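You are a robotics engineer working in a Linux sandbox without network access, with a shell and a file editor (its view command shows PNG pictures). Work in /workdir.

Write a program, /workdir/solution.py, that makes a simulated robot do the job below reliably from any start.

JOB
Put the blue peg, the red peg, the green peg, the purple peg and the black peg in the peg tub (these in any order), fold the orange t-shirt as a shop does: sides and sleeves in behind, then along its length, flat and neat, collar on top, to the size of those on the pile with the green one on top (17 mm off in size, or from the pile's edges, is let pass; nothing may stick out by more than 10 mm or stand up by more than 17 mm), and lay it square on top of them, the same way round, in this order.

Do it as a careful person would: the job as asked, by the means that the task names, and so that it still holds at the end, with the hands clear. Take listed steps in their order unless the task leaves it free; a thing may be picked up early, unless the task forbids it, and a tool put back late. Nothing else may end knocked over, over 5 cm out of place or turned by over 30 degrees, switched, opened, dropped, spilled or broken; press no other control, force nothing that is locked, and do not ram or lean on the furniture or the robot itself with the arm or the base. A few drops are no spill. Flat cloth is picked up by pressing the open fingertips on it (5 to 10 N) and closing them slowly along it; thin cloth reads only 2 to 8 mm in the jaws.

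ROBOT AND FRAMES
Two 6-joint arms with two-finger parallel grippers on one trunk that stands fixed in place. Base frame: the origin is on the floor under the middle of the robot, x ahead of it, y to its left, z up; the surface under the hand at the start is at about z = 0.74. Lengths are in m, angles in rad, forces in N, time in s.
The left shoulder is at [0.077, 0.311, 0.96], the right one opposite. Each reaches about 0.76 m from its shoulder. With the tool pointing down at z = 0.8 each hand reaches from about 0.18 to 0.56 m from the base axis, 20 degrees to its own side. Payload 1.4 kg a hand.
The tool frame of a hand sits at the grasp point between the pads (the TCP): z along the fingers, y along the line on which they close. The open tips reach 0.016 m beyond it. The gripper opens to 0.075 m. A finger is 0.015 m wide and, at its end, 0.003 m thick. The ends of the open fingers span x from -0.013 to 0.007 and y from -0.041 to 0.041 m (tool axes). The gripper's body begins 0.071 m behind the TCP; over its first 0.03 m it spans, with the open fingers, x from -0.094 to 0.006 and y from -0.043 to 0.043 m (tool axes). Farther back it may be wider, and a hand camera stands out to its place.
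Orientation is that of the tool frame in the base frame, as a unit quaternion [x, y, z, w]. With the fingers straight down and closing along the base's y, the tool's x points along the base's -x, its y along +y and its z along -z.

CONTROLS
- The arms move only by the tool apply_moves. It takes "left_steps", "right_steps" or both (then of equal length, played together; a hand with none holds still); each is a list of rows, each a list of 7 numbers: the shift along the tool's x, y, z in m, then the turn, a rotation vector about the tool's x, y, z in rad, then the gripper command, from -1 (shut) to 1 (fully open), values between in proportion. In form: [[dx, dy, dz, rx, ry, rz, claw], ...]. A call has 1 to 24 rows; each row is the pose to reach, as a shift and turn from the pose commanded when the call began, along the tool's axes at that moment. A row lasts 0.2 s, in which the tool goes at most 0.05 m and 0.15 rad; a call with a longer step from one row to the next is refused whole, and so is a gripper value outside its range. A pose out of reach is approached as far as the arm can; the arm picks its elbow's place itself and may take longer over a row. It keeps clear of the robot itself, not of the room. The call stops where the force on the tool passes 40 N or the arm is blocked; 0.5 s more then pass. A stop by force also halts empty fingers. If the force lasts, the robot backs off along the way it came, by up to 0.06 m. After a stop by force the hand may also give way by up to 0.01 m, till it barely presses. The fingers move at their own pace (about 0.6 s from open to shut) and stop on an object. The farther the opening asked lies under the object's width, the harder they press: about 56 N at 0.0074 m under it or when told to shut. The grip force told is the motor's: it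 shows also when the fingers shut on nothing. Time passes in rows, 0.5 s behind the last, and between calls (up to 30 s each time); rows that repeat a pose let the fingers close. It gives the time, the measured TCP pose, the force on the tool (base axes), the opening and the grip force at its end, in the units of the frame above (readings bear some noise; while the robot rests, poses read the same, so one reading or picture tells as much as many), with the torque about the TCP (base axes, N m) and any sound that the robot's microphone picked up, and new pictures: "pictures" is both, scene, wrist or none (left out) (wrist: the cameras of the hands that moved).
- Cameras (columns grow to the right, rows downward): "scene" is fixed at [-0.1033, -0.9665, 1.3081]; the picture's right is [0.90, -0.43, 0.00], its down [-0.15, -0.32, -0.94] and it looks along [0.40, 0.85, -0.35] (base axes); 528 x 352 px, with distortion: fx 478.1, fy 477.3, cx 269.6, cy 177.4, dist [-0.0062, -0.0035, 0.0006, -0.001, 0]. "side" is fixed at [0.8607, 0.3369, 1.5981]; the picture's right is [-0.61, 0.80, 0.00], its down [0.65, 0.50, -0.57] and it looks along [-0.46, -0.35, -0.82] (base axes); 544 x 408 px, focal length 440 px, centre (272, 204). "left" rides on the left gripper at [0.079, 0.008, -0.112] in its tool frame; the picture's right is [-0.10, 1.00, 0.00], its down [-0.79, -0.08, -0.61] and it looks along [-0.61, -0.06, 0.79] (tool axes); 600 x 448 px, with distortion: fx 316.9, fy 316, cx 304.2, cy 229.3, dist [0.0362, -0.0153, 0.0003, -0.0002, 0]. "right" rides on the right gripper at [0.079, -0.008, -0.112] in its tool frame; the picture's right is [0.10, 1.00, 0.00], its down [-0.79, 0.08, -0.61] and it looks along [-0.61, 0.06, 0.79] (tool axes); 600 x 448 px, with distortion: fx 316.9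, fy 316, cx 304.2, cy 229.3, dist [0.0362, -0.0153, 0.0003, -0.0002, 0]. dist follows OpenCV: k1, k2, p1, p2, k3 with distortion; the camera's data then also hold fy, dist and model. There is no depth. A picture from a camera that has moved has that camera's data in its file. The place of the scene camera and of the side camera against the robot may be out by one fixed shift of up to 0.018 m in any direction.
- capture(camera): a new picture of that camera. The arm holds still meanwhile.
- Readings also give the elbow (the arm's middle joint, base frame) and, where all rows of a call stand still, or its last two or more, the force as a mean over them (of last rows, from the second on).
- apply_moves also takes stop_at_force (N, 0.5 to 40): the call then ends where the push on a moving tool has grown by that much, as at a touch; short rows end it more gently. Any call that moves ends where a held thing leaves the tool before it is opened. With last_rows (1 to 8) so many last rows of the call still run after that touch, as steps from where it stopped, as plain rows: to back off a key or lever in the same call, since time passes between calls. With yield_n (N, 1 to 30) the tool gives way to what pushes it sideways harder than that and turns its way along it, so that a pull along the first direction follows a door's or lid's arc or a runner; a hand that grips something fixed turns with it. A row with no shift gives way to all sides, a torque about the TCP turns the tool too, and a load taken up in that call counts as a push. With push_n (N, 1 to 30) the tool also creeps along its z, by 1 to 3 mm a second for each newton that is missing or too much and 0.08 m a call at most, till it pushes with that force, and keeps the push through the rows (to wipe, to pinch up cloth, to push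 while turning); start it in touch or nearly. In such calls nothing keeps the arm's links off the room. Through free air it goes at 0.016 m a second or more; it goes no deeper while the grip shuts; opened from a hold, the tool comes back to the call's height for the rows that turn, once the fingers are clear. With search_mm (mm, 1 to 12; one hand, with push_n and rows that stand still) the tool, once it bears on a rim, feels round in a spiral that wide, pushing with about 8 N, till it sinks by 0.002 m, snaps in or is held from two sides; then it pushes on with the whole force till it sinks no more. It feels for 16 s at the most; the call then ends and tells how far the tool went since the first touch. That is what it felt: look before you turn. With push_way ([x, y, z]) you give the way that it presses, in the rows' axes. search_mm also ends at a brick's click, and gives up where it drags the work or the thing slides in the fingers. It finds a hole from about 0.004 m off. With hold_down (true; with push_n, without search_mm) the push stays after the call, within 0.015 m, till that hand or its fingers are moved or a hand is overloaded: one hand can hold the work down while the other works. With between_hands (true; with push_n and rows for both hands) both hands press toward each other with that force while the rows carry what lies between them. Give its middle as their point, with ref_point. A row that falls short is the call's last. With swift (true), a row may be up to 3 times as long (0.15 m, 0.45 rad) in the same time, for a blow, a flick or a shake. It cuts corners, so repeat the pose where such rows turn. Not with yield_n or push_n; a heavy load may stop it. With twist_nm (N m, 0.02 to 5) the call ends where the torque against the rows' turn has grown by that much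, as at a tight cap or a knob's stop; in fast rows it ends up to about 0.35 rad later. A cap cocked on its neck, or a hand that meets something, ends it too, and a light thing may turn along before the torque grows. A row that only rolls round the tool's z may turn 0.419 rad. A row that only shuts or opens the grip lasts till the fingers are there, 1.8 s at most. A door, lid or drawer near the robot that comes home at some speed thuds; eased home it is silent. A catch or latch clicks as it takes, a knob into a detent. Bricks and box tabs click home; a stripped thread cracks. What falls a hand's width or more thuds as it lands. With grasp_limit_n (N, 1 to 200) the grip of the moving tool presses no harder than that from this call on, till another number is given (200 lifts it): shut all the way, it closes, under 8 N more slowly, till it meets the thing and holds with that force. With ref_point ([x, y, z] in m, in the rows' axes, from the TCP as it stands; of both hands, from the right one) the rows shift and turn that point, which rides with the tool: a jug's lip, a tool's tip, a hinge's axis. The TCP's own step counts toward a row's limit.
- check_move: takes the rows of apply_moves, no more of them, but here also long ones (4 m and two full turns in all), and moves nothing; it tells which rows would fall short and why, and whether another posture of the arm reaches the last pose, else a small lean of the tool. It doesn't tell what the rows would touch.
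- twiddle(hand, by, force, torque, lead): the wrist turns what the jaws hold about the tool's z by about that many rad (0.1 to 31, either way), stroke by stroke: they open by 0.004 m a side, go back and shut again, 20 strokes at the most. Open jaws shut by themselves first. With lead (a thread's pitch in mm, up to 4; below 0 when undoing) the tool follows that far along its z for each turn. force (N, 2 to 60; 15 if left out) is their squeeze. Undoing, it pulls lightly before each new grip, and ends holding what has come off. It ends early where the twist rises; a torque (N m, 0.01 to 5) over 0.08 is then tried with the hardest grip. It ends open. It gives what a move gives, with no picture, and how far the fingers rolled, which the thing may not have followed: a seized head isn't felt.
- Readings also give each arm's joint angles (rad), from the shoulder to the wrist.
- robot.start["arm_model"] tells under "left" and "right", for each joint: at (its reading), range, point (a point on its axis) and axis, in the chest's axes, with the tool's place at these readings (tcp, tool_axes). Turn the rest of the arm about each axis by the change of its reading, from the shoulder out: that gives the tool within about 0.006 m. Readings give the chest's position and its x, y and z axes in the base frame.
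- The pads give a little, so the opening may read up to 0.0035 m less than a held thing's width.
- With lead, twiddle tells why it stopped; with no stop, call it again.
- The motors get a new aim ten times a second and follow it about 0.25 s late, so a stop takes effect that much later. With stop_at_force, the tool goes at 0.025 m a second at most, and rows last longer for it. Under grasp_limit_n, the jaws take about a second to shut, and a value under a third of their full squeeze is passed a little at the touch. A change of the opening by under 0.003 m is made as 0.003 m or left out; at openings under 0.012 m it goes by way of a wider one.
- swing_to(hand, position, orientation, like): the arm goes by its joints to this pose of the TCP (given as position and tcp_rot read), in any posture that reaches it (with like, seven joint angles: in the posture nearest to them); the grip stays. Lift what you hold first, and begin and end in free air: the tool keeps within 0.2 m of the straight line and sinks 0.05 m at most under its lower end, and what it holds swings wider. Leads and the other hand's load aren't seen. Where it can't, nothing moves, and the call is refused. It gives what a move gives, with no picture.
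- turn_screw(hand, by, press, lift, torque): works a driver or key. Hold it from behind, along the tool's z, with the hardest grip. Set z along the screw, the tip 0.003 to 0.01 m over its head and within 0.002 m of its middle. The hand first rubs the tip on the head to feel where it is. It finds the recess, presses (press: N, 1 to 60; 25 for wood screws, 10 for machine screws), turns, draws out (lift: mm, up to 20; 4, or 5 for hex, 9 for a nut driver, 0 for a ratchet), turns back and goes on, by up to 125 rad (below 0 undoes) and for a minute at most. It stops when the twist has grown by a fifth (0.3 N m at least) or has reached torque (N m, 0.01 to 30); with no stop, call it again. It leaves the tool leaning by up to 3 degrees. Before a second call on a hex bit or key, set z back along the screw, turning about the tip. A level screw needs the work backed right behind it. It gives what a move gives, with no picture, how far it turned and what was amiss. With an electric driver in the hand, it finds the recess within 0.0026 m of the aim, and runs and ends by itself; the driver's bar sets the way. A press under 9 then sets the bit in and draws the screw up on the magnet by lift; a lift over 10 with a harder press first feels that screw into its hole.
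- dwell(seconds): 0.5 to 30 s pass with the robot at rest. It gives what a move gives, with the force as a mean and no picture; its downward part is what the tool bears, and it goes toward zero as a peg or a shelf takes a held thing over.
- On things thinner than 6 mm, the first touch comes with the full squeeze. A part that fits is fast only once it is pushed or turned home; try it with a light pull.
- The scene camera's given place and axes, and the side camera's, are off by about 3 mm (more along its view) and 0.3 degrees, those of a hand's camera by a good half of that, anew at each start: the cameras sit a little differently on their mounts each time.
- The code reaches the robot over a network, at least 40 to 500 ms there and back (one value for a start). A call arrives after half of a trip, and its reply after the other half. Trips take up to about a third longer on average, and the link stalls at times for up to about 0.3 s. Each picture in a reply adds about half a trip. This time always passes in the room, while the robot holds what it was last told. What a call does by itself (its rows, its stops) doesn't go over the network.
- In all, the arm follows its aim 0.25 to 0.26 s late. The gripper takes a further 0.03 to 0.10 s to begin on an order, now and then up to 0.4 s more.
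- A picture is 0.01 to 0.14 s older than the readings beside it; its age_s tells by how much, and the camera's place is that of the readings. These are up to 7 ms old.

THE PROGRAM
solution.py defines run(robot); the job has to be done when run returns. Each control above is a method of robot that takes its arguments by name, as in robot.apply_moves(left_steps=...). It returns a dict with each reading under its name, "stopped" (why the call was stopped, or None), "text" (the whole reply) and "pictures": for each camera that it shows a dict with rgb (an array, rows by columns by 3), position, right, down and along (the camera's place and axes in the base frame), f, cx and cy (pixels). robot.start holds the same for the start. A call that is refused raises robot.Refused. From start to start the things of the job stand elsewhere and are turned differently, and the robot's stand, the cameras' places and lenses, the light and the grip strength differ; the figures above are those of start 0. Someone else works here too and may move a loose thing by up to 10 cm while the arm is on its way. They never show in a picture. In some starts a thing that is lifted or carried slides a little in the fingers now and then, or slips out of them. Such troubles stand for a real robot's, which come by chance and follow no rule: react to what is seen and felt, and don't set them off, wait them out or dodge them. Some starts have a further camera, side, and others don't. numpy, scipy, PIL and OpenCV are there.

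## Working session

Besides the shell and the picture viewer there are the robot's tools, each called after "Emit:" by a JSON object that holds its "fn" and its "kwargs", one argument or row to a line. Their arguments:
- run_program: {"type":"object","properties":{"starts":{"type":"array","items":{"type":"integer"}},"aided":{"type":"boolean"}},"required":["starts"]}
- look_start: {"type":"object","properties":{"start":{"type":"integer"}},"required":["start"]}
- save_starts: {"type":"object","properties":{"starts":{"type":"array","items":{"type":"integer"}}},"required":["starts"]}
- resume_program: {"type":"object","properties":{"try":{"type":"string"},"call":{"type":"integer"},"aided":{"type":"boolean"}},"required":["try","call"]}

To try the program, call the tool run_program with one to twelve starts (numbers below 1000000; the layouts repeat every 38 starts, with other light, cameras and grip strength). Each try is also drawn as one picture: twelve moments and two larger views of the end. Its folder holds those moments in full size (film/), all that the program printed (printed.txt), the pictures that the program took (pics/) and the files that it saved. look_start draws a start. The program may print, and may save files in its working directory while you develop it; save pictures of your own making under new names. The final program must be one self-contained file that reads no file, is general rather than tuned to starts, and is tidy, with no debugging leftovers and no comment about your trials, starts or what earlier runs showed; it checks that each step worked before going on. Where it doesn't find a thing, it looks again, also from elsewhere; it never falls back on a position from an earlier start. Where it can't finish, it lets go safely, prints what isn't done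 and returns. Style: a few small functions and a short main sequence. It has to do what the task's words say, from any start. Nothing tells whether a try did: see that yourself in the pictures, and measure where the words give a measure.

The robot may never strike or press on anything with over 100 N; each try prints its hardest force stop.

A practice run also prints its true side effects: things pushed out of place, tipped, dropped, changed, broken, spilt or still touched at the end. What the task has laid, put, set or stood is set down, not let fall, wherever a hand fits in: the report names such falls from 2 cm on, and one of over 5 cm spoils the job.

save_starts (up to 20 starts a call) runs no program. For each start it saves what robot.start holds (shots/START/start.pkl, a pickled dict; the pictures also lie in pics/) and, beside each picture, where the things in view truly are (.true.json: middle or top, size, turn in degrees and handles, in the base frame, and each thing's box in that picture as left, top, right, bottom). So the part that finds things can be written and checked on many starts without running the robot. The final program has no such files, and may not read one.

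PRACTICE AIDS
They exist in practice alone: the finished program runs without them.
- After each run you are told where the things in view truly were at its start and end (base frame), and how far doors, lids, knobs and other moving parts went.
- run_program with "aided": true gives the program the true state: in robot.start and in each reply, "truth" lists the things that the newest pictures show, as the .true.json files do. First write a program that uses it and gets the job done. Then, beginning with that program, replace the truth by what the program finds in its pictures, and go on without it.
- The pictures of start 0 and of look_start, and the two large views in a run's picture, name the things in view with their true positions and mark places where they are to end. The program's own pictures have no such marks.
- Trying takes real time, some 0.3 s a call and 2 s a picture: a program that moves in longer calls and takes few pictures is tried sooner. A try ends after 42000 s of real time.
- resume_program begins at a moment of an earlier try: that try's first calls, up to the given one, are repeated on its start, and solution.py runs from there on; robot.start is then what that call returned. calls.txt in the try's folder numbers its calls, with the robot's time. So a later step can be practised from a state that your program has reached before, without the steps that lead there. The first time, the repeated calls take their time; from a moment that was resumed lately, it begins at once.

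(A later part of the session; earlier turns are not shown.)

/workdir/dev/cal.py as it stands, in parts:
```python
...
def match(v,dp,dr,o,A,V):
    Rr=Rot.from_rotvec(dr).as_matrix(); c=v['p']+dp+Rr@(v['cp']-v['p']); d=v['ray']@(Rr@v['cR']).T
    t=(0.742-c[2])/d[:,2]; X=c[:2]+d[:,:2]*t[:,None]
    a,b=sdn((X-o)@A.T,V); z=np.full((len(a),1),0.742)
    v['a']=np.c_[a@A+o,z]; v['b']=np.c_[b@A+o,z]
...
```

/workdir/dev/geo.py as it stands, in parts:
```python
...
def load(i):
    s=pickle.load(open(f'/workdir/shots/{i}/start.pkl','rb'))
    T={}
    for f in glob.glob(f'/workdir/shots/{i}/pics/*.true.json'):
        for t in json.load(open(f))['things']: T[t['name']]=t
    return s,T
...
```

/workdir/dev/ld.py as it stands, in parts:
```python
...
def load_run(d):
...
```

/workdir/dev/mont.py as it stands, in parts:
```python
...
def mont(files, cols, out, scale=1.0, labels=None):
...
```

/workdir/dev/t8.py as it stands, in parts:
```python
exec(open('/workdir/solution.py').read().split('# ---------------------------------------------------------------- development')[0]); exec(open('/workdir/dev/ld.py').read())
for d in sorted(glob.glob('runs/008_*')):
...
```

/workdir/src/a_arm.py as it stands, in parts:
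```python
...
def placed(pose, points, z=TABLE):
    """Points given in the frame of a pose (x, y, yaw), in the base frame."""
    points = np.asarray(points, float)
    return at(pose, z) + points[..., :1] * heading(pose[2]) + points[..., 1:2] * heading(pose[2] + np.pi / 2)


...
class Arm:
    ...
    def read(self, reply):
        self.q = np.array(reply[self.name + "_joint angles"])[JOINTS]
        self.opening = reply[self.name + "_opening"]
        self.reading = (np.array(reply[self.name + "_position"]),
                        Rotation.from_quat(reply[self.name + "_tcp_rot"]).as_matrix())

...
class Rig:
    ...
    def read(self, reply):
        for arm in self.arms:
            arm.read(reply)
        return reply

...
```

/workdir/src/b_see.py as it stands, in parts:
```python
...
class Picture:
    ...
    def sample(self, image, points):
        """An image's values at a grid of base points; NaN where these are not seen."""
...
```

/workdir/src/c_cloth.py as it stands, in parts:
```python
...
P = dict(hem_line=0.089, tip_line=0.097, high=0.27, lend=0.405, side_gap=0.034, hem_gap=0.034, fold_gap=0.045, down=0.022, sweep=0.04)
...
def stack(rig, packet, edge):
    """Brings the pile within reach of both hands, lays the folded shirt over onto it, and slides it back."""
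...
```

View /workdir/runs/016_start73/film.png

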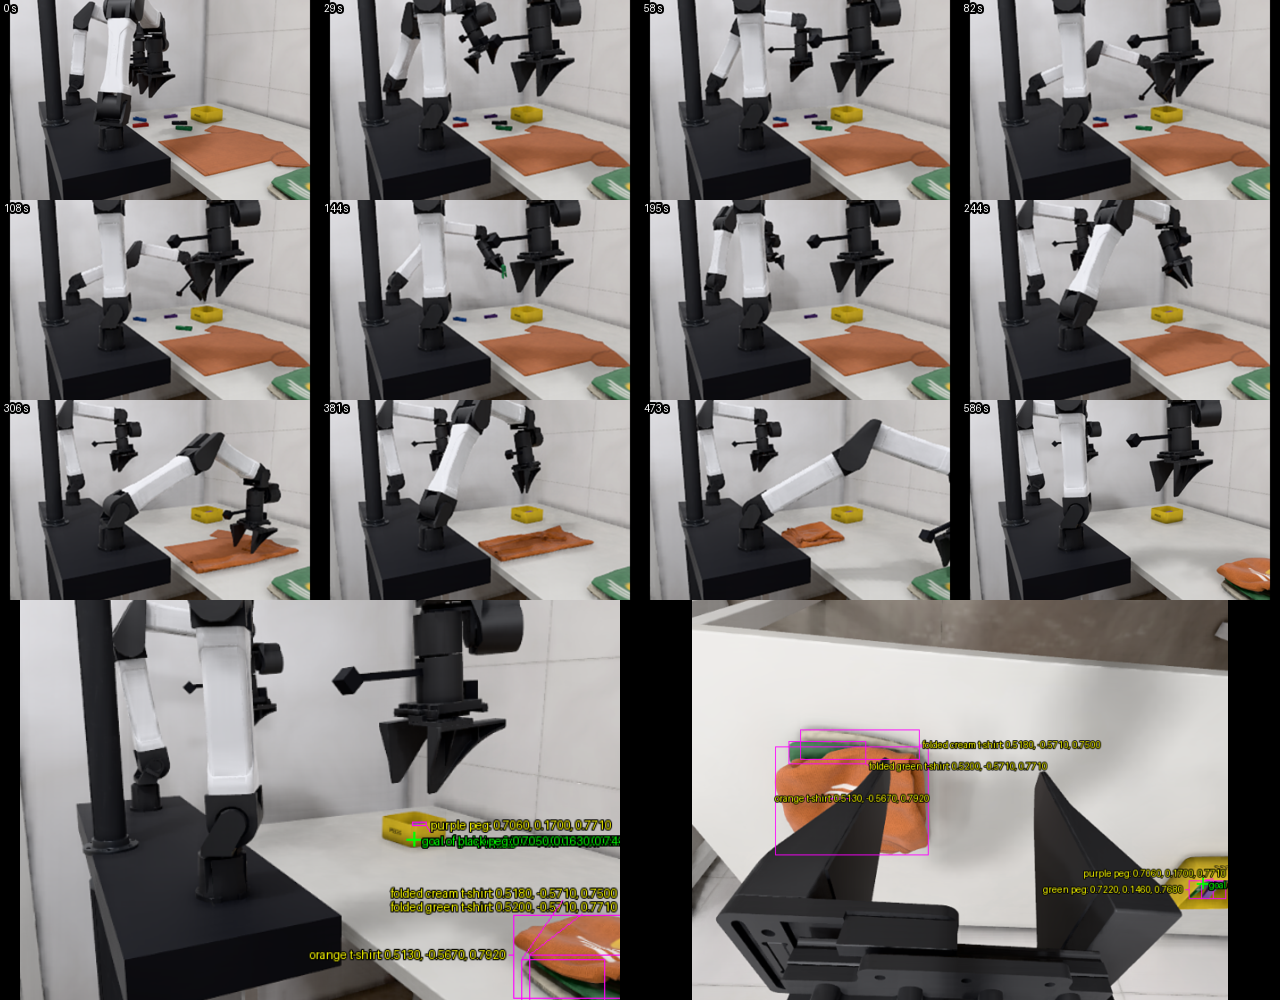

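```bash
cd /workdir; cat dev/m.py dev/mont.py; ls runs/016_start73; for n in 39 49 65 38 62 48 63; do echo "=== $n"; sed -n '/saved strip/,$p' runs/016_start$n/dev.txt | grep "strip\|base\|packet\|pile\|probe\|LAID\|RETRY\|STOPP\|SHORT\|Failed\|grip [rl]" | cut -c1-180 | head -24; done
```

```text
"""m.py run-glob tag-glob cols scale [index...] : montage of saved snaps"""
import sys,glob; sys.path.insert(0,'/workdir/dev'); from mont import mont
F=[];L=[]
for d in sorted(glob.glob('/workdir/runs/'+sys.argv[1])):
    f=sorted(sum([glob.glob(d+'/s*_'+t+'.jpg') for t in sys.argv[2].split(',')],[]))
    if len(sys.argv)>5: f=[f[int(i)] for i in sys.argv[5:] if -len(f)<=int(i)<len(f)]
    F+=f; L+=[d.split('/')[-1].replace('start','')+' '+x.split('/')[-1][:-4] for x in f]
mont(F,int(sys.argv[3]),'/workdir/dev/a.png',float(sys.argv[4]),L)
import sys, cv2, numpy as np
def mont(files, cols, out, scale=1.0, labels=None):
    ims=[]
    for i,f in enumerate(files):
        im=cv2.imread(f) if isinstance(f,str) else f.copy()
        if im is None: continue
        if scale!=1: im=cv2.resize(im,None,fx=scale,fy=scale,interpolation=cv2.INTER_AREA if scale<1 else cv2.INTER_CUBIC)
        lab=labels[i] if labels else (f[-28:] if isinstance(f,str) else str(i))
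        cv2.putText(im,lab,(3,14),cv2.FONT_HERSHEY_SIMPLEX,0.45,(0,0,0),3)
        cv2.putText(im,lab,(3,14),cv2.FONT_HERSHEY_SIMPLEX,0.45,(0,255,255),1)
        ims.append(im)
    h=max(i.shape[0] for i in ims); w=max(i.shape[1] for i in ims)
    rows=(len(ims)+cols-1)//cols
    M=np.zeros((rows*h,cols*w,3),np.uint8)
    for k,im in enumerate(ims):
        r,c=divmod(k,cols); M[r*h:r*h+im.shape[0],c*w:c*w+im.shape[1]]=im
    cv2.imwrite(out,M)
if __name__=='__main__':
    mont(sys.argv[4:],int(sys.argv[2]),sys.argv[1],float(sys.argv[3]))
calls.txt
dev.txt
film
film.png
log.pkl
near.pkl
packet.pkl
pics
printed.txt
s01_shirt.jpg
s02_shirt.jpg
s03_shirt.jpg
s04_shirt.jpg
s05_shirt.jpg
s06_shirt.jpg
s07_shirt.jpg
s08_shirt.jpg
s09_shirt.jpg
s10_shirt.jpg
s11_touch.jpg
s12_touch.jpg
s13_shut.jpg
s14_shut.jpg
s15_carried.jpg
s16_carried.jpg
s17_carried.jpg
s18_carried.jpg
s19_base.jpg
s20_carried.jpg
s21_carried.jpg
s22_packet.jpg
s23_packet.jpg
s24_packet.jpg
s25_packet.jpg
s26_touch.jpg
s27_touch.jpg
s28_shut.jpg
s29_shut.jpg
s30_carried.jpg
s31_carried.jpg
s32_carried.jpg
s33_carried.jpg
s34_carried.jpg
s35_carried.jpg
s36_packet.jpg
s37_packet.jpg
s38_packet.jpg
solution.py
strip.pkl
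=== 39
[383.5|2975] saved strip call 211
[406.9|3221] #223 strip [0.0592 0.061  0.058  0.1122 0.083 ] [0.1079 0.1169 0.115  0.104  0.0842] length [-0.0061  0.4252]
[409.8|3229] #225 grip right [ 0.0062 -0.0677] offset [-0.0007  0.0022  0.    ]
[413.4|3241] #227 grip left [-0.0021  0.055 ] offset [ 0.0066 -0.0152  0.    ]
[420.6|3442] STOPPED 235 stopped in row 2 (right hand): the force on the tool passed its limit at 40 N (the reading
[424.1|3547] #239 RETRY the shirt could not be pinched
[443.1|3593] #246 strip [0.0569 0.0615 0.0624 0.1083 0.0808] [0.1106 0.113  0.1108 0.1028 0.0909] length [-0.0089  0.4297]
[446.0|3600] #248 grip right [ 0.0029 -0.0643] offset [0.0009 0.0016 0.    ]
[449.8|3609] #250 grip left [-0.0081  0.0592] offset [ 0.0093 -0.013   0.    ]
[466.3|4093] #267 base [ 0.0202 -0.0067] 0.0281 top 0.853
[471.1|4229] saved packet call 271
[477.4|4251] #274 packet [ 0.4005 -0.1793  0.0863] [0.2248 0.2026] fit [0.2069 0.183 ] 0.0016 TRUE [0.392, -0.179]  top 0.784
[504.9|4839] #287 packet [0.3347 0.0006 3.1485] [0.2321 0.2043] fit [0.2142 0.1862] 0.0013 TRUE [0.346, -0.004]  top 0.777
[514.0|4863] #292 pile [ 0.4192 -0.5871 -0.4644] TRUE [0.418, -0.587] -118.0
[546.7|4989] #307 pile [ 0.388  -0.2216  0.006 ] TRUE [0.391, -0.223] -92.0
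[557.8|5022] #312 probe [-0.1073 -0.0831 -0.1021  0.0762]
[565.0|5042] #315 packet [ 0.3365 -0.0016  3.1449] [0.232  0.2047] fit [0.214  0.1859] 0.0014 TRUE [0.346, -0.004]  top 0.777
[567.6|5050] #317 grip right [-0.1121  0.0796] offset [-0.0064  0.0105  0.    ]
[572.4|5067] #319 grip left [-0.1136 -0.0645] offset [-0.0078 -0.0064  0.    ]
[608.9|6243] #345 packet [ 0.3783 -0.2155  0.1093] [0.2382 0.2132] fit [0.2199 0.1907] 0.0022 TRUE [0.375, -0.217]  top 0.814
[608.9|6243] #345 LAID [-0.0097  0.0032] 5.9185 [0.2382 0.2132]
[610.0|6247] #347 packet [ 0.3823 -0.2167  0.1124] [0.2363 0.2116] fit [0.2177 0.1894] 0.0023 TRUE [0.375, -0.217]  top 0.814
[615.9|6265] #349 grip right [-0.1139 -0.0693] offset [0.0028 0.0025 0.    ]
[619.3|6277] #351 grip left [-0.1123  0.0751] offset [ 0.0035 -0.0198  0.    ]
=== 49
[351.4|2401] saved strip call 192
[377.0|2795] #205 strip [0.1034 0.0989 0.0911 0.0936 0.0984] [0.0916 0.0981 0.1006 0.098  0.0905] length [0.0026 0.448 ]
[379.9|2803] #207 grip right [ 0.0112 -0.0787] offset [ 0.0019 -0.0024  0.    ]
[384.7|2818] #209 grip left [0.0016 0.0726] offset [-0.0004 -0.0125  0.    ]
[401.3|3313] #226 base [ 0.0156 -0.0092] 0.0031 top 0.848
[407.7|3546] saved packet call 232
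[414.2|3562] #235 packet [ 0.47   -0.1794  0.0315] [0.2448 0.206 ] fit [0.228  0.1964] 0.0014 TRUE [0.452, -0.178]  top 0.779
[441.5|4106] #248 packet [ 0.3932 -0.0049  3.1235] [0.2479 0.2083] fit [0.2364 0.2011] 0.0006 TRUE [0.403, -0.009]  top 0.775
[450.5|4126] #253 pile [ 0.5553 -0.7912 -0.2646] TRUE [0.564, -0.784] -106.0
[488.1|4259] #269 pile [ 0.3878 -0.2292 -0.1958] TRUE [0.389, -0.231] -102.0
[516.1|4341] #284 pile [ 0.3898 -0.2283 -0.1454] TRUE [0.392, -0.23] -99.0
[529.7|4371] #290 probe [-0.1093 -0.0871 -0.104   0.079 ]
[539.6|4394] #294 packet [ 0.3941 -0.0064  3.1254] [0.2474 0.2072] fit [0.2349 0.2003] 0.0006 TRUE [0.403, -0.009]  top 0.775
[542.2|4401] #296 grip right [-0.123   0.0802] offset [-0.0073  0.005   0.    ]
[547.0|4413] #298 grip left [-0.1232 -0.0792] offset [-0.0145 -0.0082  0.    ]
[586.3|5548] #325 packet [ 0.3794 -0.2214 -0.0924] [0.2529 0.2086] fit [0.2376 0.1912] 0.0018 TRUE [0.37, -0.224]  top 0.816
[586.3|5548] #325 LAID [-0.0112  0.0024] 3.0394 [0.2529 0.2086]
[587.2|5553] #327 packet [ 0.3795 -0.2209 -0.0822] [0.2529 0.2078] fit [0.2376 0.1907] 0.0018 TRUE [0.37, -0.224]  top 0.816
[593.7|5572] #330 grip right [-0.1262 -0.0691] offset [ 0.0089 -0.0041  0.    ]
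[597.1|5584] #332 grip left [-0.1228  0.0776] offset [ 0.0051 -0.0115  0.    ]
[607.1|5902] #343 RETRY the shirt could not be pinched
[617.3|5930] #347 packet [ 0.3913 -0.2258 -0.0584] [0.2254 0.2133] fit [0.2093 0.2055] 0.0015 TRUE [0.371, -0.225]  top 0.813
[624.0|5948] #350 grip right [-0.1101 -0.0701] offset [-0.0032 -0.0015  0.    ]
[627.6|5959] #352 grip left [-0.1062  0.0815] offset [-0.007  -0.0067  0.    ]
=== 65
[327.2|2405] saved strip call 188
[343.9|2452] #194 strip [0.0915 0.0917 0.0911 0.089  0.0868] [0.0993 0.0969 0.0954 0.0937 0.0969] length [0.0055 0.4502]
[346.8|2461] #196 grip right [ 0.0093 -0.0724] offset [-0.0007  0.0027  0.    ]
[350.5|2472] #198 grip left [0.0074 0.0752] offset [ 0.0057 -0.0094  0.    ]
[366.4|3038] #215 base [ 0.0185 -0.0075] -0.0969 top 0.853
[373.6|3329] saved packet call 222
[381.0|3355] #225 packet [ 0.4041 -0.2021 -0.0505] [0.2477 0.1957] fit [0.2308 0.1895] 0.0014 TRUE [0.389, -0.199]  top 0.776
[407.9|3920] #238 packet [ 0.3322 -0.0042  3.1459] [0.2535 0.202 ] fit [0.2349 0.1937] 0.0015 TRUE [0.345, -0.006]  top 0.776
[416.7|3944] #243 pile [ 0.4028 -0.5787  0.0691] TRUE [0.406, -0.569] -88.0
[448.9|4065] #258 pile [ 0.3878 -0.2234  0.0071] TRUE [0.389, -0.222] -90.0
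[460.1|4095] #263 probe [-0.1084 -0.0824 -0.1046  0.0829]
[467.1|4112] #266 packet [ 0.3338 -0.0059  3.1429] [0.2538 0.2017] fit [0.2345 0.1934] 0.0016 TRUE [0.345, -0.006]  top 0.776
[469.7|4119] #268 grip right [-0.1206  0.0758] offset [-0.0126  0.0069  0.    ]
[474.0|4129] #270 grip left [-0.1268 -0.077 ] offset [-0.0058 -0.0054  0.    ]
[510.1|5145] #296 packet [ 0.3793 -0.2204 -0.0616] [0.2594 0.2114] fit [0.2431 0.1941] 0.0014 TRUE [0.37, -0.217]  top 0.820
[510.1|5145] #296 LAID [-0.0084  0.0001] -3.9363 [0.2594 0.2114]
[511.1|5148] #298 packet [ 0.385  -0.2236 -0.0624] [0.2588 0.2126] fit [0.2424 0.1935] 0.0017 TRUE [0.37, -0.217]  top 0.820
[517.4|5164] #301 grip right [-0.1282 -0.0738] offset [0.0141 0.0165 0.    ]
[521.0|5173] #303 grip left [-0.1245  0.0766] offset [0.0015 0.0026 0.    ]
[530.6|5567] #314 RETRY the shirt could not be pinched
[540.2|5596] #318 packet [ 0.3973 -0.2197  0.1715] [0.2419 0.2251] fit [0.2232 0.2057] 0.0022 TRUE [0.371, -0.214]  top 0.810
[546.8|5618] #321 grip right [-0.1147 -0.0617] offset [-0.0109 -0.003   0.    ]
[550.6|5632] #323 grip left [-0.1196  0.0847] offset [-0.0051  0.0106  0.    ]
[560.1|5901] #334 RETRY the shirt could not be pinched
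=== 38
[370.0|3058] saved strip call 217
[394.1|3358] #231 strip [0.0985 0.1012 0.0989 0.102  0.1039] [0.0964 0.1015 0.096  0.0922 0.0889] length [0.0018 0.4442]
[397.2|3367] #233 grip right [ 0.0075 -0.0776] offset [ 0.0081 -0.0021  0.    ]
[401.0|3376] #235 grip left [0.0016 0.0754] offset [ 0.0071 -0.0097  0.    ]
[416.8|3764] #252 base [0.0108 0.0059] -0.0906 top 0.860
[423.1|3968] saved packet call 258
[430.0|3989] #261 packet [ 0.4158 -0.1964 -0.1859] [0.2454 0.2066] fit [0.2287 0.2004] 0.0015 TRUE [0.402, -0.196]  top 0.784
[457.1|4495] #274 packet [ 0.3413 -0.0159  2.9595] [0.2443 0.2057] fit [0.2313 0.2004] 0.0012 TRUE [0.356, -0.015]  top 0.782
[465.6|4515] #279 pile [ 0.5395 -0.6899 -0.1969] TRUE [0.549, -0.685] -103.0
[500.4|4628] #294 pile [ 0.3783 -0.2327 -0.0076] TRUE [0.384, -0.234] -91.0
[511.7|4659] #299 probe [-0.1021 -0.0918 -0.1003  0.0787]
[519.2|4682] #302 packet [ 0.3426 -0.0167  2.9593] [0.2433 0.2097] fit [0.2306 0.2003] 0.0011 TRUE [0.356, -0.015]  top 0.782
[521.5|4690] #304 grip right [-0.1053  0.0785] offset [0.004  0.0194 0.    ]
[526.7|4706] #306 grip left [-0.1197 -0.0778] offset [-0.0093 -0.0023  0.    ]
[562.8|5881] #333 packet [ 0.3707 -0.2116  0.1171] [0.2414 0.1995] fit [0.2344 0.1946] 0.0008 TRUE [0.369, -0.214]  top 0.818
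[562.8|5881] #333 LAID [-0.0078  0.0181] 7.1419 [0.2414 0.1995]
[563.9|5886] #335 packet [ 0.3701 -0.211   0.1338] [0.2409 0.2   ] fit [0.2342 0.1954] 0.0021 TRUE [0.369, -0.214]  top 0.818
[570.3|5907] #338 grip right [-0.1047 -0.0756] offset [0.0142 0.0098 0.    ]
[574.3|5919] #340 grip left [-0.119   0.0766] offset [ 0.0161 -0.006   0.    ]
[608.6|6923] #367 packet [ 0.3871 -0.2252  0.0137] [0.219  0.2201] fit [0.2086 0.1992] 0.0045 TRUE [0.394, -0.222]  top 0.816
[608.6|6923] #367 LAID [0.0088 0.0046] 1.2197 [0.219  0.2201]
[609.5|6926] #369 packet [ 0.3882 -0.2276  0.0172] [0.2194 0.2206] fit [0.209  0.1994] 0.0043 TRUE [0.394, -0.222]  top 0.816
    stack(rig, packet, edge)
    move_to(rig, see, see(pile), home, top, 0.027)
=== 62
[415.0|2986] saved strip call 219
[444.5|3337] #234 strip [0.0964 0.0991 0.097  0.1005 0.1032] [0.0928 0.1012 0.1045 0.0896 0.0851] length [0.0017 0.4451]
[447.6|3345] #236 grip right [ 0.0095 -0.076 ] offset [0.0064 0.0006 0.    ]
[453.1|3359] #238 grip left [-0.    0.07] offset [ 0.0091 -0.0083  0.    ]
[471.3|3826] #255 base [-0.0106  0.0153] -0.0328 top 0.868
[479.9|4104] saved packet call 262
[487.2|4122] #265 packet [ 0.4362 -0.1336 -0.0421] [0.233  0.2001] fit [0.2144 0.1916] 0.0013 TRUE [0.425, -0.132]  top 0.788
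[515.0|4602] #277 packet [ 0.3916 -0.0131  3.1387] [0.2347 0.2026] fit [0.2192 0.1916] 0.0009 TRUE [0.403, -0.011]  top 0.787
[523.7|4627] #282 pile [ 0.5886 -0.6424 -0.0334] TRUE [0.596, -0.636] -93.0
[560.8|4765] #298 pile [ 0.4004 -0.2229 -0.0054] TRUE [0.404, -0.225] -91.0
[572.7|4801] #303 probe [-0.1035 -0.0902 -0.0968  0.0811]
[580.4|4820] #306 packet [ 0.3934 -0.0176  3.136 ] [0.2339 0.2026] fit [0.2196 0.1907] 0.0009 TRUE [0.403, -0.011]  top 0.787
[583.4|4827] #308 grip right [-0.107   0.0775] offset [-0.0041  0.0162  0.    ]
[588.4|4840] #310 grip left [-0.1107 -0.0714] offset [-0.004   0.0076  0.    ]
[628.1|6253] #337 packet [ 0.3938 -0.2102 -0.0289] [0.2364 0.2102] fit [0.2201 0.1946] 0.0022 TRUE [0.391, -0.211]  top 0.816
[628.1|6253] #337 LAID [-0.0066  0.0096] -1.3439 [0.2364 0.2102]
[629.4|6258] #339 packet [ 0.3983 -0.2091 -0.0059] [0.2368 0.2099] fit [0.2194 0.1929] 0.0023 TRUE [0.391, -0.211]  top 0.816
[636.2|6281] #342 grip right [-0.1133 -0.0721] offset [ 0.0138 -0.0063  0.    ]
[639.9|6292] #344 grip left [-0.1083  0.077 ] offset [ 0.0123 -0.0096  0.    ]
[678.2|7232] #370 packet [ 0.4039 -0.2093 -0.0101] [0.2224 0.2166] fit [0.21   0.2041] 0.0024 TRUE [0.406, -0.216]  top 0.824
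[678.2|7232] #370 LAID [0.0034 0.0106] -0.2655 [0.2224 0.2166]
[679.5|7235] #372 packet [ 0.4072 -0.2091  0.0089] [0.2239 0.2144] fit [0.2112 0.2033] 0.0026 TRUE [0.406, -0.216]  top 0.824
[686.6|7252] #375 grip right [-0.1094 -0.0825] offset [0.0132 0.0041 0.    ]
[690.5|7262] #377 grip left [-0.1016  0.068 ] offset [ 0.0132 -0.0056  0.    ]
=== 48
[320.0|2334] saved strip call 169
[342.0|2696] #181 strip [0.0953 0.0948 0.0902 0.0942 0.0992] [0.1002 0.1018 0.1019 0.0976 0.0936] length [0.0016 0.4469]
[345.5|2706] #183 grip right [ 0.0107 -0.0778] offset [0.0031 0.0018 0.    ]
[349.8|2719] #185 grip left [0.0011 0.0744] offset [ 0.0003 -0.0176  0.    ]
[368.6|3339] #202 base [ 0.0081 -0.0327] -0.1219 top 0.849
[375.8|3546] saved packet call 207
[382.7|3566] #210 packet [ 0.4122 -0.2158 -0.035 ] [0.2437 0.2109] fit [0.2257 0.196 ] 0.0015 TRUE [0.395, -0.215]  top 0.781
[410.6|4180] #222 packet [0.3441 0.0023 3.0981] [0.2429 0.2094] fit [0.2326 0.2027] 0.001 TRUE [0.353, -0.005]  top 0.779
[429.3|4225] #229 pile [ 0.4547 -0.617   0.4237] TRUE [0.455, -0.611] -67.0
[464.9|4342] #244 pile [ 0.3886 -0.2238  0.0246] TRUE [0.39, -0.225] -90.0
[476.7|4369] #249 probe [-0.1062 -0.0867 -0.107   0.077 ]
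[484.7|4389] #252 packet [ 0.3448 -0.001   3.0936] [0.2418 0.2077] fit [0.2316 0.2012] 0.0009 TRUE [0.353, -0.005]  top 0.779
[487.4|4396] #254 grip right [-0.1172  0.0803] offset [-0.0084  0.0039  0.    ]
[492.5|4409] #256 grip left [-0.1178 -0.0798] offset [-0.0133 -0.0109  0.    ]
[533.5|5725] #282 packet [ 0.3696 -0.211   0.0386] [0.2426 0.2015] fit [0.2203 0.1927] 0.002 TRUE [0.364, -0.216]  top 0.815
[533.5|5725] #282 LAID [-0.0187  0.0103] 0.7997 [0.2426 0.2015]
[534.7|5730] #284 packet [ 0.3753 -0.251   0.0549] [0.2424 0.2809] fit [0.2736 0.2192] 0.0027 TRUE [0.364, -0.216]  top 0.815
[536.2|5736] #286 packet [ 0.3736 -0.2132 -0.0061] [0.2433 0.202 ] fit [0.2202 0.1939] 0.0012 TRUE [0.364, -0.216]  top 0.815
[537.7|5742] #288 packet [ 0.3754 -0.2493  0.0529] [0.2423 0.2786] fit [0.2689 0.2195] 0.0027 TRUE [0.364, -0.216]  top 0.815
[544.8|5767] #291 grip right [-0.1202 -0.0324] offset [ 0.0117 -0.0031  0.    ]
[548.8|5782] #293 grip left [-0.1125  0.1115] offset [-0.0042 -0.0123  0.    ]
[560.9|6219] #304 RETRY the shirt could not be pinched
[571.5|6251] #308 packet [ 0.3903 -0.246   0.0082] [0.2143 0.2739] fit [0.2686 0.2038] 0.0012 TRUE [0.368, -0.216]  top 0.811
[573.0|6257] #310 packet [ 0.3919 -0.213  -0.0164] [0.2158 0.2036] fit [0.2027 0.1977] 0.0012 TRUE [0.368, -0.216]  top 0.811
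=== 63
[381.3|2555] saved strip call 197
[403.8|2995] #210 strip [0.0803 0.0818 0.0802 0.0875 0.089 ] [0.1084 0.1099 0.1068 0.105  0.1031] length [0.001  0.4464]
[407.4|3006] #212 grip right [ 0.0115 -0.0736] offset [0.0054 0.0037 0.    ]
[412.8|3022] #214 grip left [-0.0028  0.0724] offset [ 0.0107 -0.0116  0.    ]
[431.1|3634] #231 base [ 0.0151 -0.0101] -0.025 top 0.856
[438.7|3880] saved packet call 237
[445.4|3898] #240 packet [ 0.471  -0.1284 -0.0663] [0.238  0.2028] fit [0.22   0.1955] 0.0012 TRUE [0.459, -0.13]  top 0.781
[472.4|4458] #251 packet [ 0.3932 -0.007   3.0561] [0.2428 0.2065] fit [0.2256 0.2015] 0.0009 TRUE [0.408, -0.01]  top 0.781
[489.5|4497] #258 pile [ 0.5357 -0.6141  0.5954] TRUE [0.534, -0.609] -57.0
[523.3|4599] #273 pile [ 0.3749 -0.2293 -0.2147] TRUE [0.38, -0.232] -105.0
[552.1|4702] #288 pile [ 0.3756 -0.2292 -0.2194] TRUE [0.381, -0.232] -105.0
[581.2|4805] #303 pile [ 0.3774 -0.2289 -0.1938] TRUE [0.383, -0.231] -103.0
[595.2|4844] #309 probe [-0.1044 -0.084  -0.0974  0.0771]
[605.5|4876] #313 packet [ 0.394  -0.0073  3.0592] [0.2437 0.2071] fit [0.2257 0.2018] 0.001 TRUE [0.408, -0.01]  top 0.781
[608.2|4884] #315 grip right [-0.1128  0.0794] offset [-0.0091  0.0073  0.    ]
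[613.9|4901] #317 grip left [-0.1198 -0.0804] offset [-0.0099 -0.0211  0.    ]
[654.6|6323] #342 packet [ 0.3572 -0.2235 -0.2653] [0.2519 0.2112] fit [0.2336 0.1986] 0.0019 TRUE [0.348, -0.226]  top 0.815
[654.6|6323] #342 LAID [-0.0209 -0.0016] -4.0985 [0.2519 0.2112]
[655.8|6327] #344 packet [ 0.3607 -0.224  -0.2519] [0.2507 0.2102] fit [0.2351 0.1978] 0.0015 TRUE [0.348, -0.226]  top 0.815
[662.8|6345] #347 grip right [-0.121 -0.082] offset [0.008  0.0019 0.    ]
[662.8|6345] #347 RETRY an edge of the shirt is not where it should be
[669.6|6363] #350 packet [ 0.358  -0.2243 -0.2503] [0.2507 0.2097] fit [0.2349 0.1974] 0.0016 TRUE [0.348, -0.226]  top 0.815
[676.5|6386] #353 grip right [-0.121 -0.082] offset [0.0106 0.0031 0.    ]
[676.5|6386] #353 RETRY an edge of the shirt is not where it should be
```

```bash
cd /workdir; cat dev/replay.py dev/ld.py dev/r9.py; ls runs/016_start73/pics | head -8; ls runs/016_start73/pics | wc -l; cat runs/016_start73/pics/$(ls runs/016_start73/pics | grep json | head -1) | head -c 600
```

```text
"""Replays a try's logged replies through its own program, so that its inner values can be looked at."""
import sys, pickle, json, glob, os, numpy as np, cv2
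class Done(BaseException): pass
class Replay:
    class Refused(Exception): pass
    def __init__(s, d):
        s.start, s.log = pickle.load(open(d + '/log.pkl', 'rb')); s.i = 0
        s.files = sorted(f for f in glob.glob(d + '/pics/*.png') if not os.path.basename(f).startswith('000'))
    def __getattr__(s, name):
        def call(**kw):
            if s.i >= len(s.log): raise Done
            n, k, r = s.log[s.i]; s.i += 1; assert n == name, (n, name, s.i); r = dict(r)
            if name == 'capture':
                f = s.files.pop(0); data = json.load(open(f[:-4] + '.json')); data['rgb'] = cv2.imread(f)[..., ::-1].copy()
                r['pictures'] = {kw['camera']: data}
            return r
        return call
def prepare(run):
    d = glob.glob('/workdir/runs/' + run)[-1]; G = {}; exec(compile(open(d + '/solution.py').read(), 'sol', 'exec'), G)
    t = '/tmp/rep_' + d.split('_')[-1]; os.system(f'rm -rf {t}; mkdir -p {t}'); os.chdir(t); G['keep'] = lambda *a: None
    return G, Replay(d)
def go(G, robot):
    try: G['run'](robot)
    except Done: pass
"""Loads a try's pictures as Picture objects. exec after the solution's code."""
import pickle, glob, json, os, sys
sys.path.insert(0,'/workdir/dev'); from mont import mont
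np.set_printoptions(precision=4,suppress=True,linewidth=190)
def load_run(d):
    if not d.startswith('/'): d=glob.glob('/workdir/runs/'+d)[-1]
    st, log = pickle.load(open(d + '/log.pkl', 'rb'))
    arms = {h: Arm(st, h, {}) for h in ('left', 'right')}
    files = sorted(f for f in glob.glob(d + '/pics/*.png') if not os.path.basename(f).startswith('000'))
    pics = []
    for i, (name, kw, r) in enumerate(log):
        if 'left_joint angles' in r:
            for a in arms.values(): a.read(r)
        if name == 'capture':
            f = files.pop(0); assert kw['camera'] in f, (f, kw)
            if kw['camera'] not in arms: continue
            data = json.load(open(f[:-4] + '.json')); data['rgb'] = cv2.imread(f)[..., ::-1].copy()
            p = Picture(data, arms[kw['camera']]); p.call = i + 1; p.truth = r.get('truth'); p.file = f; p.rgb=data['rgb']
            pics.append(p)
    return st, arms, pics, log
def shirt_of(truth):
    c = np.array([t for t in truth if 'orange' in t['name']][0]['own_corners'])[:, :2]
    v = (c[1] - c[0]) + (c[2] - c[3]); return np.r_[(c[0] + c[1]) / 2, angle(v) - np.pi / 2]
def load_005(s):
    d = f'/workdir/runs/005_start{s}'; st = pickle.load(open(d + '/start.pkl', 'rb')); L = pickle.load(open(d + '/log.pkl', 'rb'))
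    arms = {h: Arm(st, h, {}) for h in ('left', 'right')}; pics = []
    for tag, cmd, r in L:
        for a in arms.values(): a.read(r)
        for h, p in r.get('pictures', {}).items():
            if h in arms: pics.append(Picture(p, arms[h])); pics[-1].truth = r.get('truth'); pics[-1].rgb=p['rgb']
    return st, arms, pics
import sys; sys.path.insert(0,'/workdir/dev'); from replay import *
N={}; exec(open('/workdir/src/a_arm.py').read()+open('/workdir/src/b_see.py').read(),N)
G,rb=prepare(sys.argv[1]); cp=G['cloth_points']; S={}
def neck():
    for _,_,r in rb.log[:rb.i][::-1]:
        for t in r.get('truth') or []:
            if 'orange' in t['name']: return np.array(t['neck'][:2])
ss=G['see_strip']
def s2(rig,guess):
    look=G['Rig'].look; got=[]
    G['Rig'].look=lambda s,a:(got.append(look(s,a)),got[-1])[1]
    r=ss(rig,guess); G['Rig'].look=look
    S.update(strip=r[0],outline=cp(got,r[0],0.744),neck=neck()); return r
G['see_strip']=s2
def c2(pics,frame,z=0.745):
    if len(pics)==2:
        pic=pics[1]; strip,o=S['strip'],S['outline']; pts=pic.ground(pic.cloth,0.744)
        guess=np.r_[G['placed'](strip,(-(G['P']['high']-0.09),0))[:2],strip[2]]
        out=[]
        for sel in ((o[:,0]>0.35)&(o[:,1]<0.07),(o[:,0]>0.4)&(np.abs(o[:,1])<0.075),(o[:,0]>0.28)&(o[:,1]<0.07)):
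            b=N['align'](o[sel],pts,guess,0.02)
            moved=G['placed'](b,(0.44,0))[:2]-G['placed'](strip,(0.44,0))[:2]
            out+=[((moved-neck()+S['neck'])*1e3).round(),np.degrees(b[2]-strip[2]).round(1)]
        print(sys.argv[1],*out)
        x0,y0=guess[0]+0.55,guess[1]+0.2; im=G['ortho'](pic,0.744,(x0-0.4,x0),(y0-0.4,y0),0.0015)
        for p in G['placed'](b,o[sel][::4]): cv2.circle(im,(int((y0-p[1])/0.0015),int((x0-p[0])/0.0015)),1,(255,0,0),-1)
        cv2.imwrite('/tmp/base_%s.png'%sys.argv[1],im); raise Done
    return cp(pics,frame,z)
G['cloth_points']=c2; go(G,rb)
000_left.json
000_left.png
000_right.json
000_right.png
000_scene.json
000_scene.png
000_side.json
000_side.png
178
{"position": [0.2365, 0.2471, 1.0634], "right": [0.105, 0.9943, 0.0163], "down": [0.7806, -0.0925, 0.6182], "along": [0.6163, -0.0521, -0.7858], "f": 316.9, "cx": 304.2, "cy": 229.3, "fy": 316.0, "dist": [0.0362, -0.0153, 0.0003, -0.0002, 0], "model": "radial", "age_s": 0.048}
```

```bash
cd /workdir; cat > dev/v.py <<'E'
"""Helpers: load a run with its calibration; ortho views."""
import re
exec(open('/workdir/src/a_arm.py').read()+open('/workdir/src/b_see.py').read())
exec(open('/workdir/dev/ld.py').read())
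class Run:
    def __init__(s,name):
        s.d=glob.glob('/workdir/runs/'+name)[-1]; s.name=s.d.split('/')[-1].replace('start','')
        s.st,s.arms,s.pics,s.log=load_run(s.d); s.txt=open(s.d+'/dev.txt').read()
        f=glob.glob(s.d+'/strip.pkl')+glob.glob(s.d+'/found.pkl')
        if f:
            A=pickle.load(open(f[0],'rb'))[1]
            for h,a in s.arms.items(): a.errors,a.shift=A[h]['errors'],A[h]['shift']
    def lines(s,tag):
        out=[]
        for l in s.txt.split('\n'):
            m=re.match(r'\[.*?\] #(\d+) '+tag+r'\b(.*)',l)
            if m: out.append((int(m.group(1)),[float(x) for x in re.findall(r'-?\d+\.\d*(?:e-?\d+)?',m.group(2))]))
        return out
    def pic(s,call,hand='right'):
        return [p for p in s.pics if p.call<=call and p.arm.name==hand][-1]
    def truth(s,call,name):
        for _,_,r in s.log[:call][::-1]:
            for t in r.get('truth') or []:
                if name in t['name']: return t
def view(pic,pose,z,half=(0.16,0.14),res=0.001,box=None):
    U,V=np.meshgrid(np.arange(half[0],-half[0],-res),np.arange(half[1],-half[1],-res),indexing='ij')
    Gd=placed(pose,np.stack([U,V],-1),z); hid=pic.hidden; pic.__dict__['hidden']=np.zeros_like(hid)
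    im=np.nan_to_num(np.dstack([pic.sample(pic.colour[...,k],Gd) for k in (2,1,0)])*215).clip(0,255).astype(np.uint8); pic.__dict__['hidden']=hid
    if box is not None:
        for g,col in ((0,(255,0,0)),(0.01,(0,0,255))):
            cv2.rectangle(im,(int((half[1]-box[1]/2-g)/res),int((half[0]-box[0]/2-g)/res)),(int((half[1]+box[1]/2+g)/res),int((half[0]+box[0]/2+g)/res)),col,1)
    return im
E
cat > dev/v1.py <<'E'
exec(open('/workdir/dev/v.py').read())
F=[];L=[]
for d in sys.argv[1:]:
    r=Run(d); P=r.lines('packet'); laid=r.lines('LAID')
    if not laid: continue
    pile=[v for c,v in r.lines('pile') if c<laid[0][0]][-1][:3]; before=[x for x in P if x[0]<laid[0][0]][-1]
    F+=[view(r.pic(P[0][0]),P[0][1][:3],0.752,box=(0.229,0.189)),view(r.pic(before[0]),before[1][:3],0.752,box=(0.229,0.189)),view(r.pic(laid[0][0]),pile,0.792,box=(0.229,0.189))]
    L+=[r.name+' folded',r.name+' turned',r.name+' laid']
mont(F,6,'/workdir/dev/a.png',1,L)
E
python3 dev/v1.py 016_start73 016_start71 016_start72 016_start55 016_start49 016_start65
```

```text
(no output)
```

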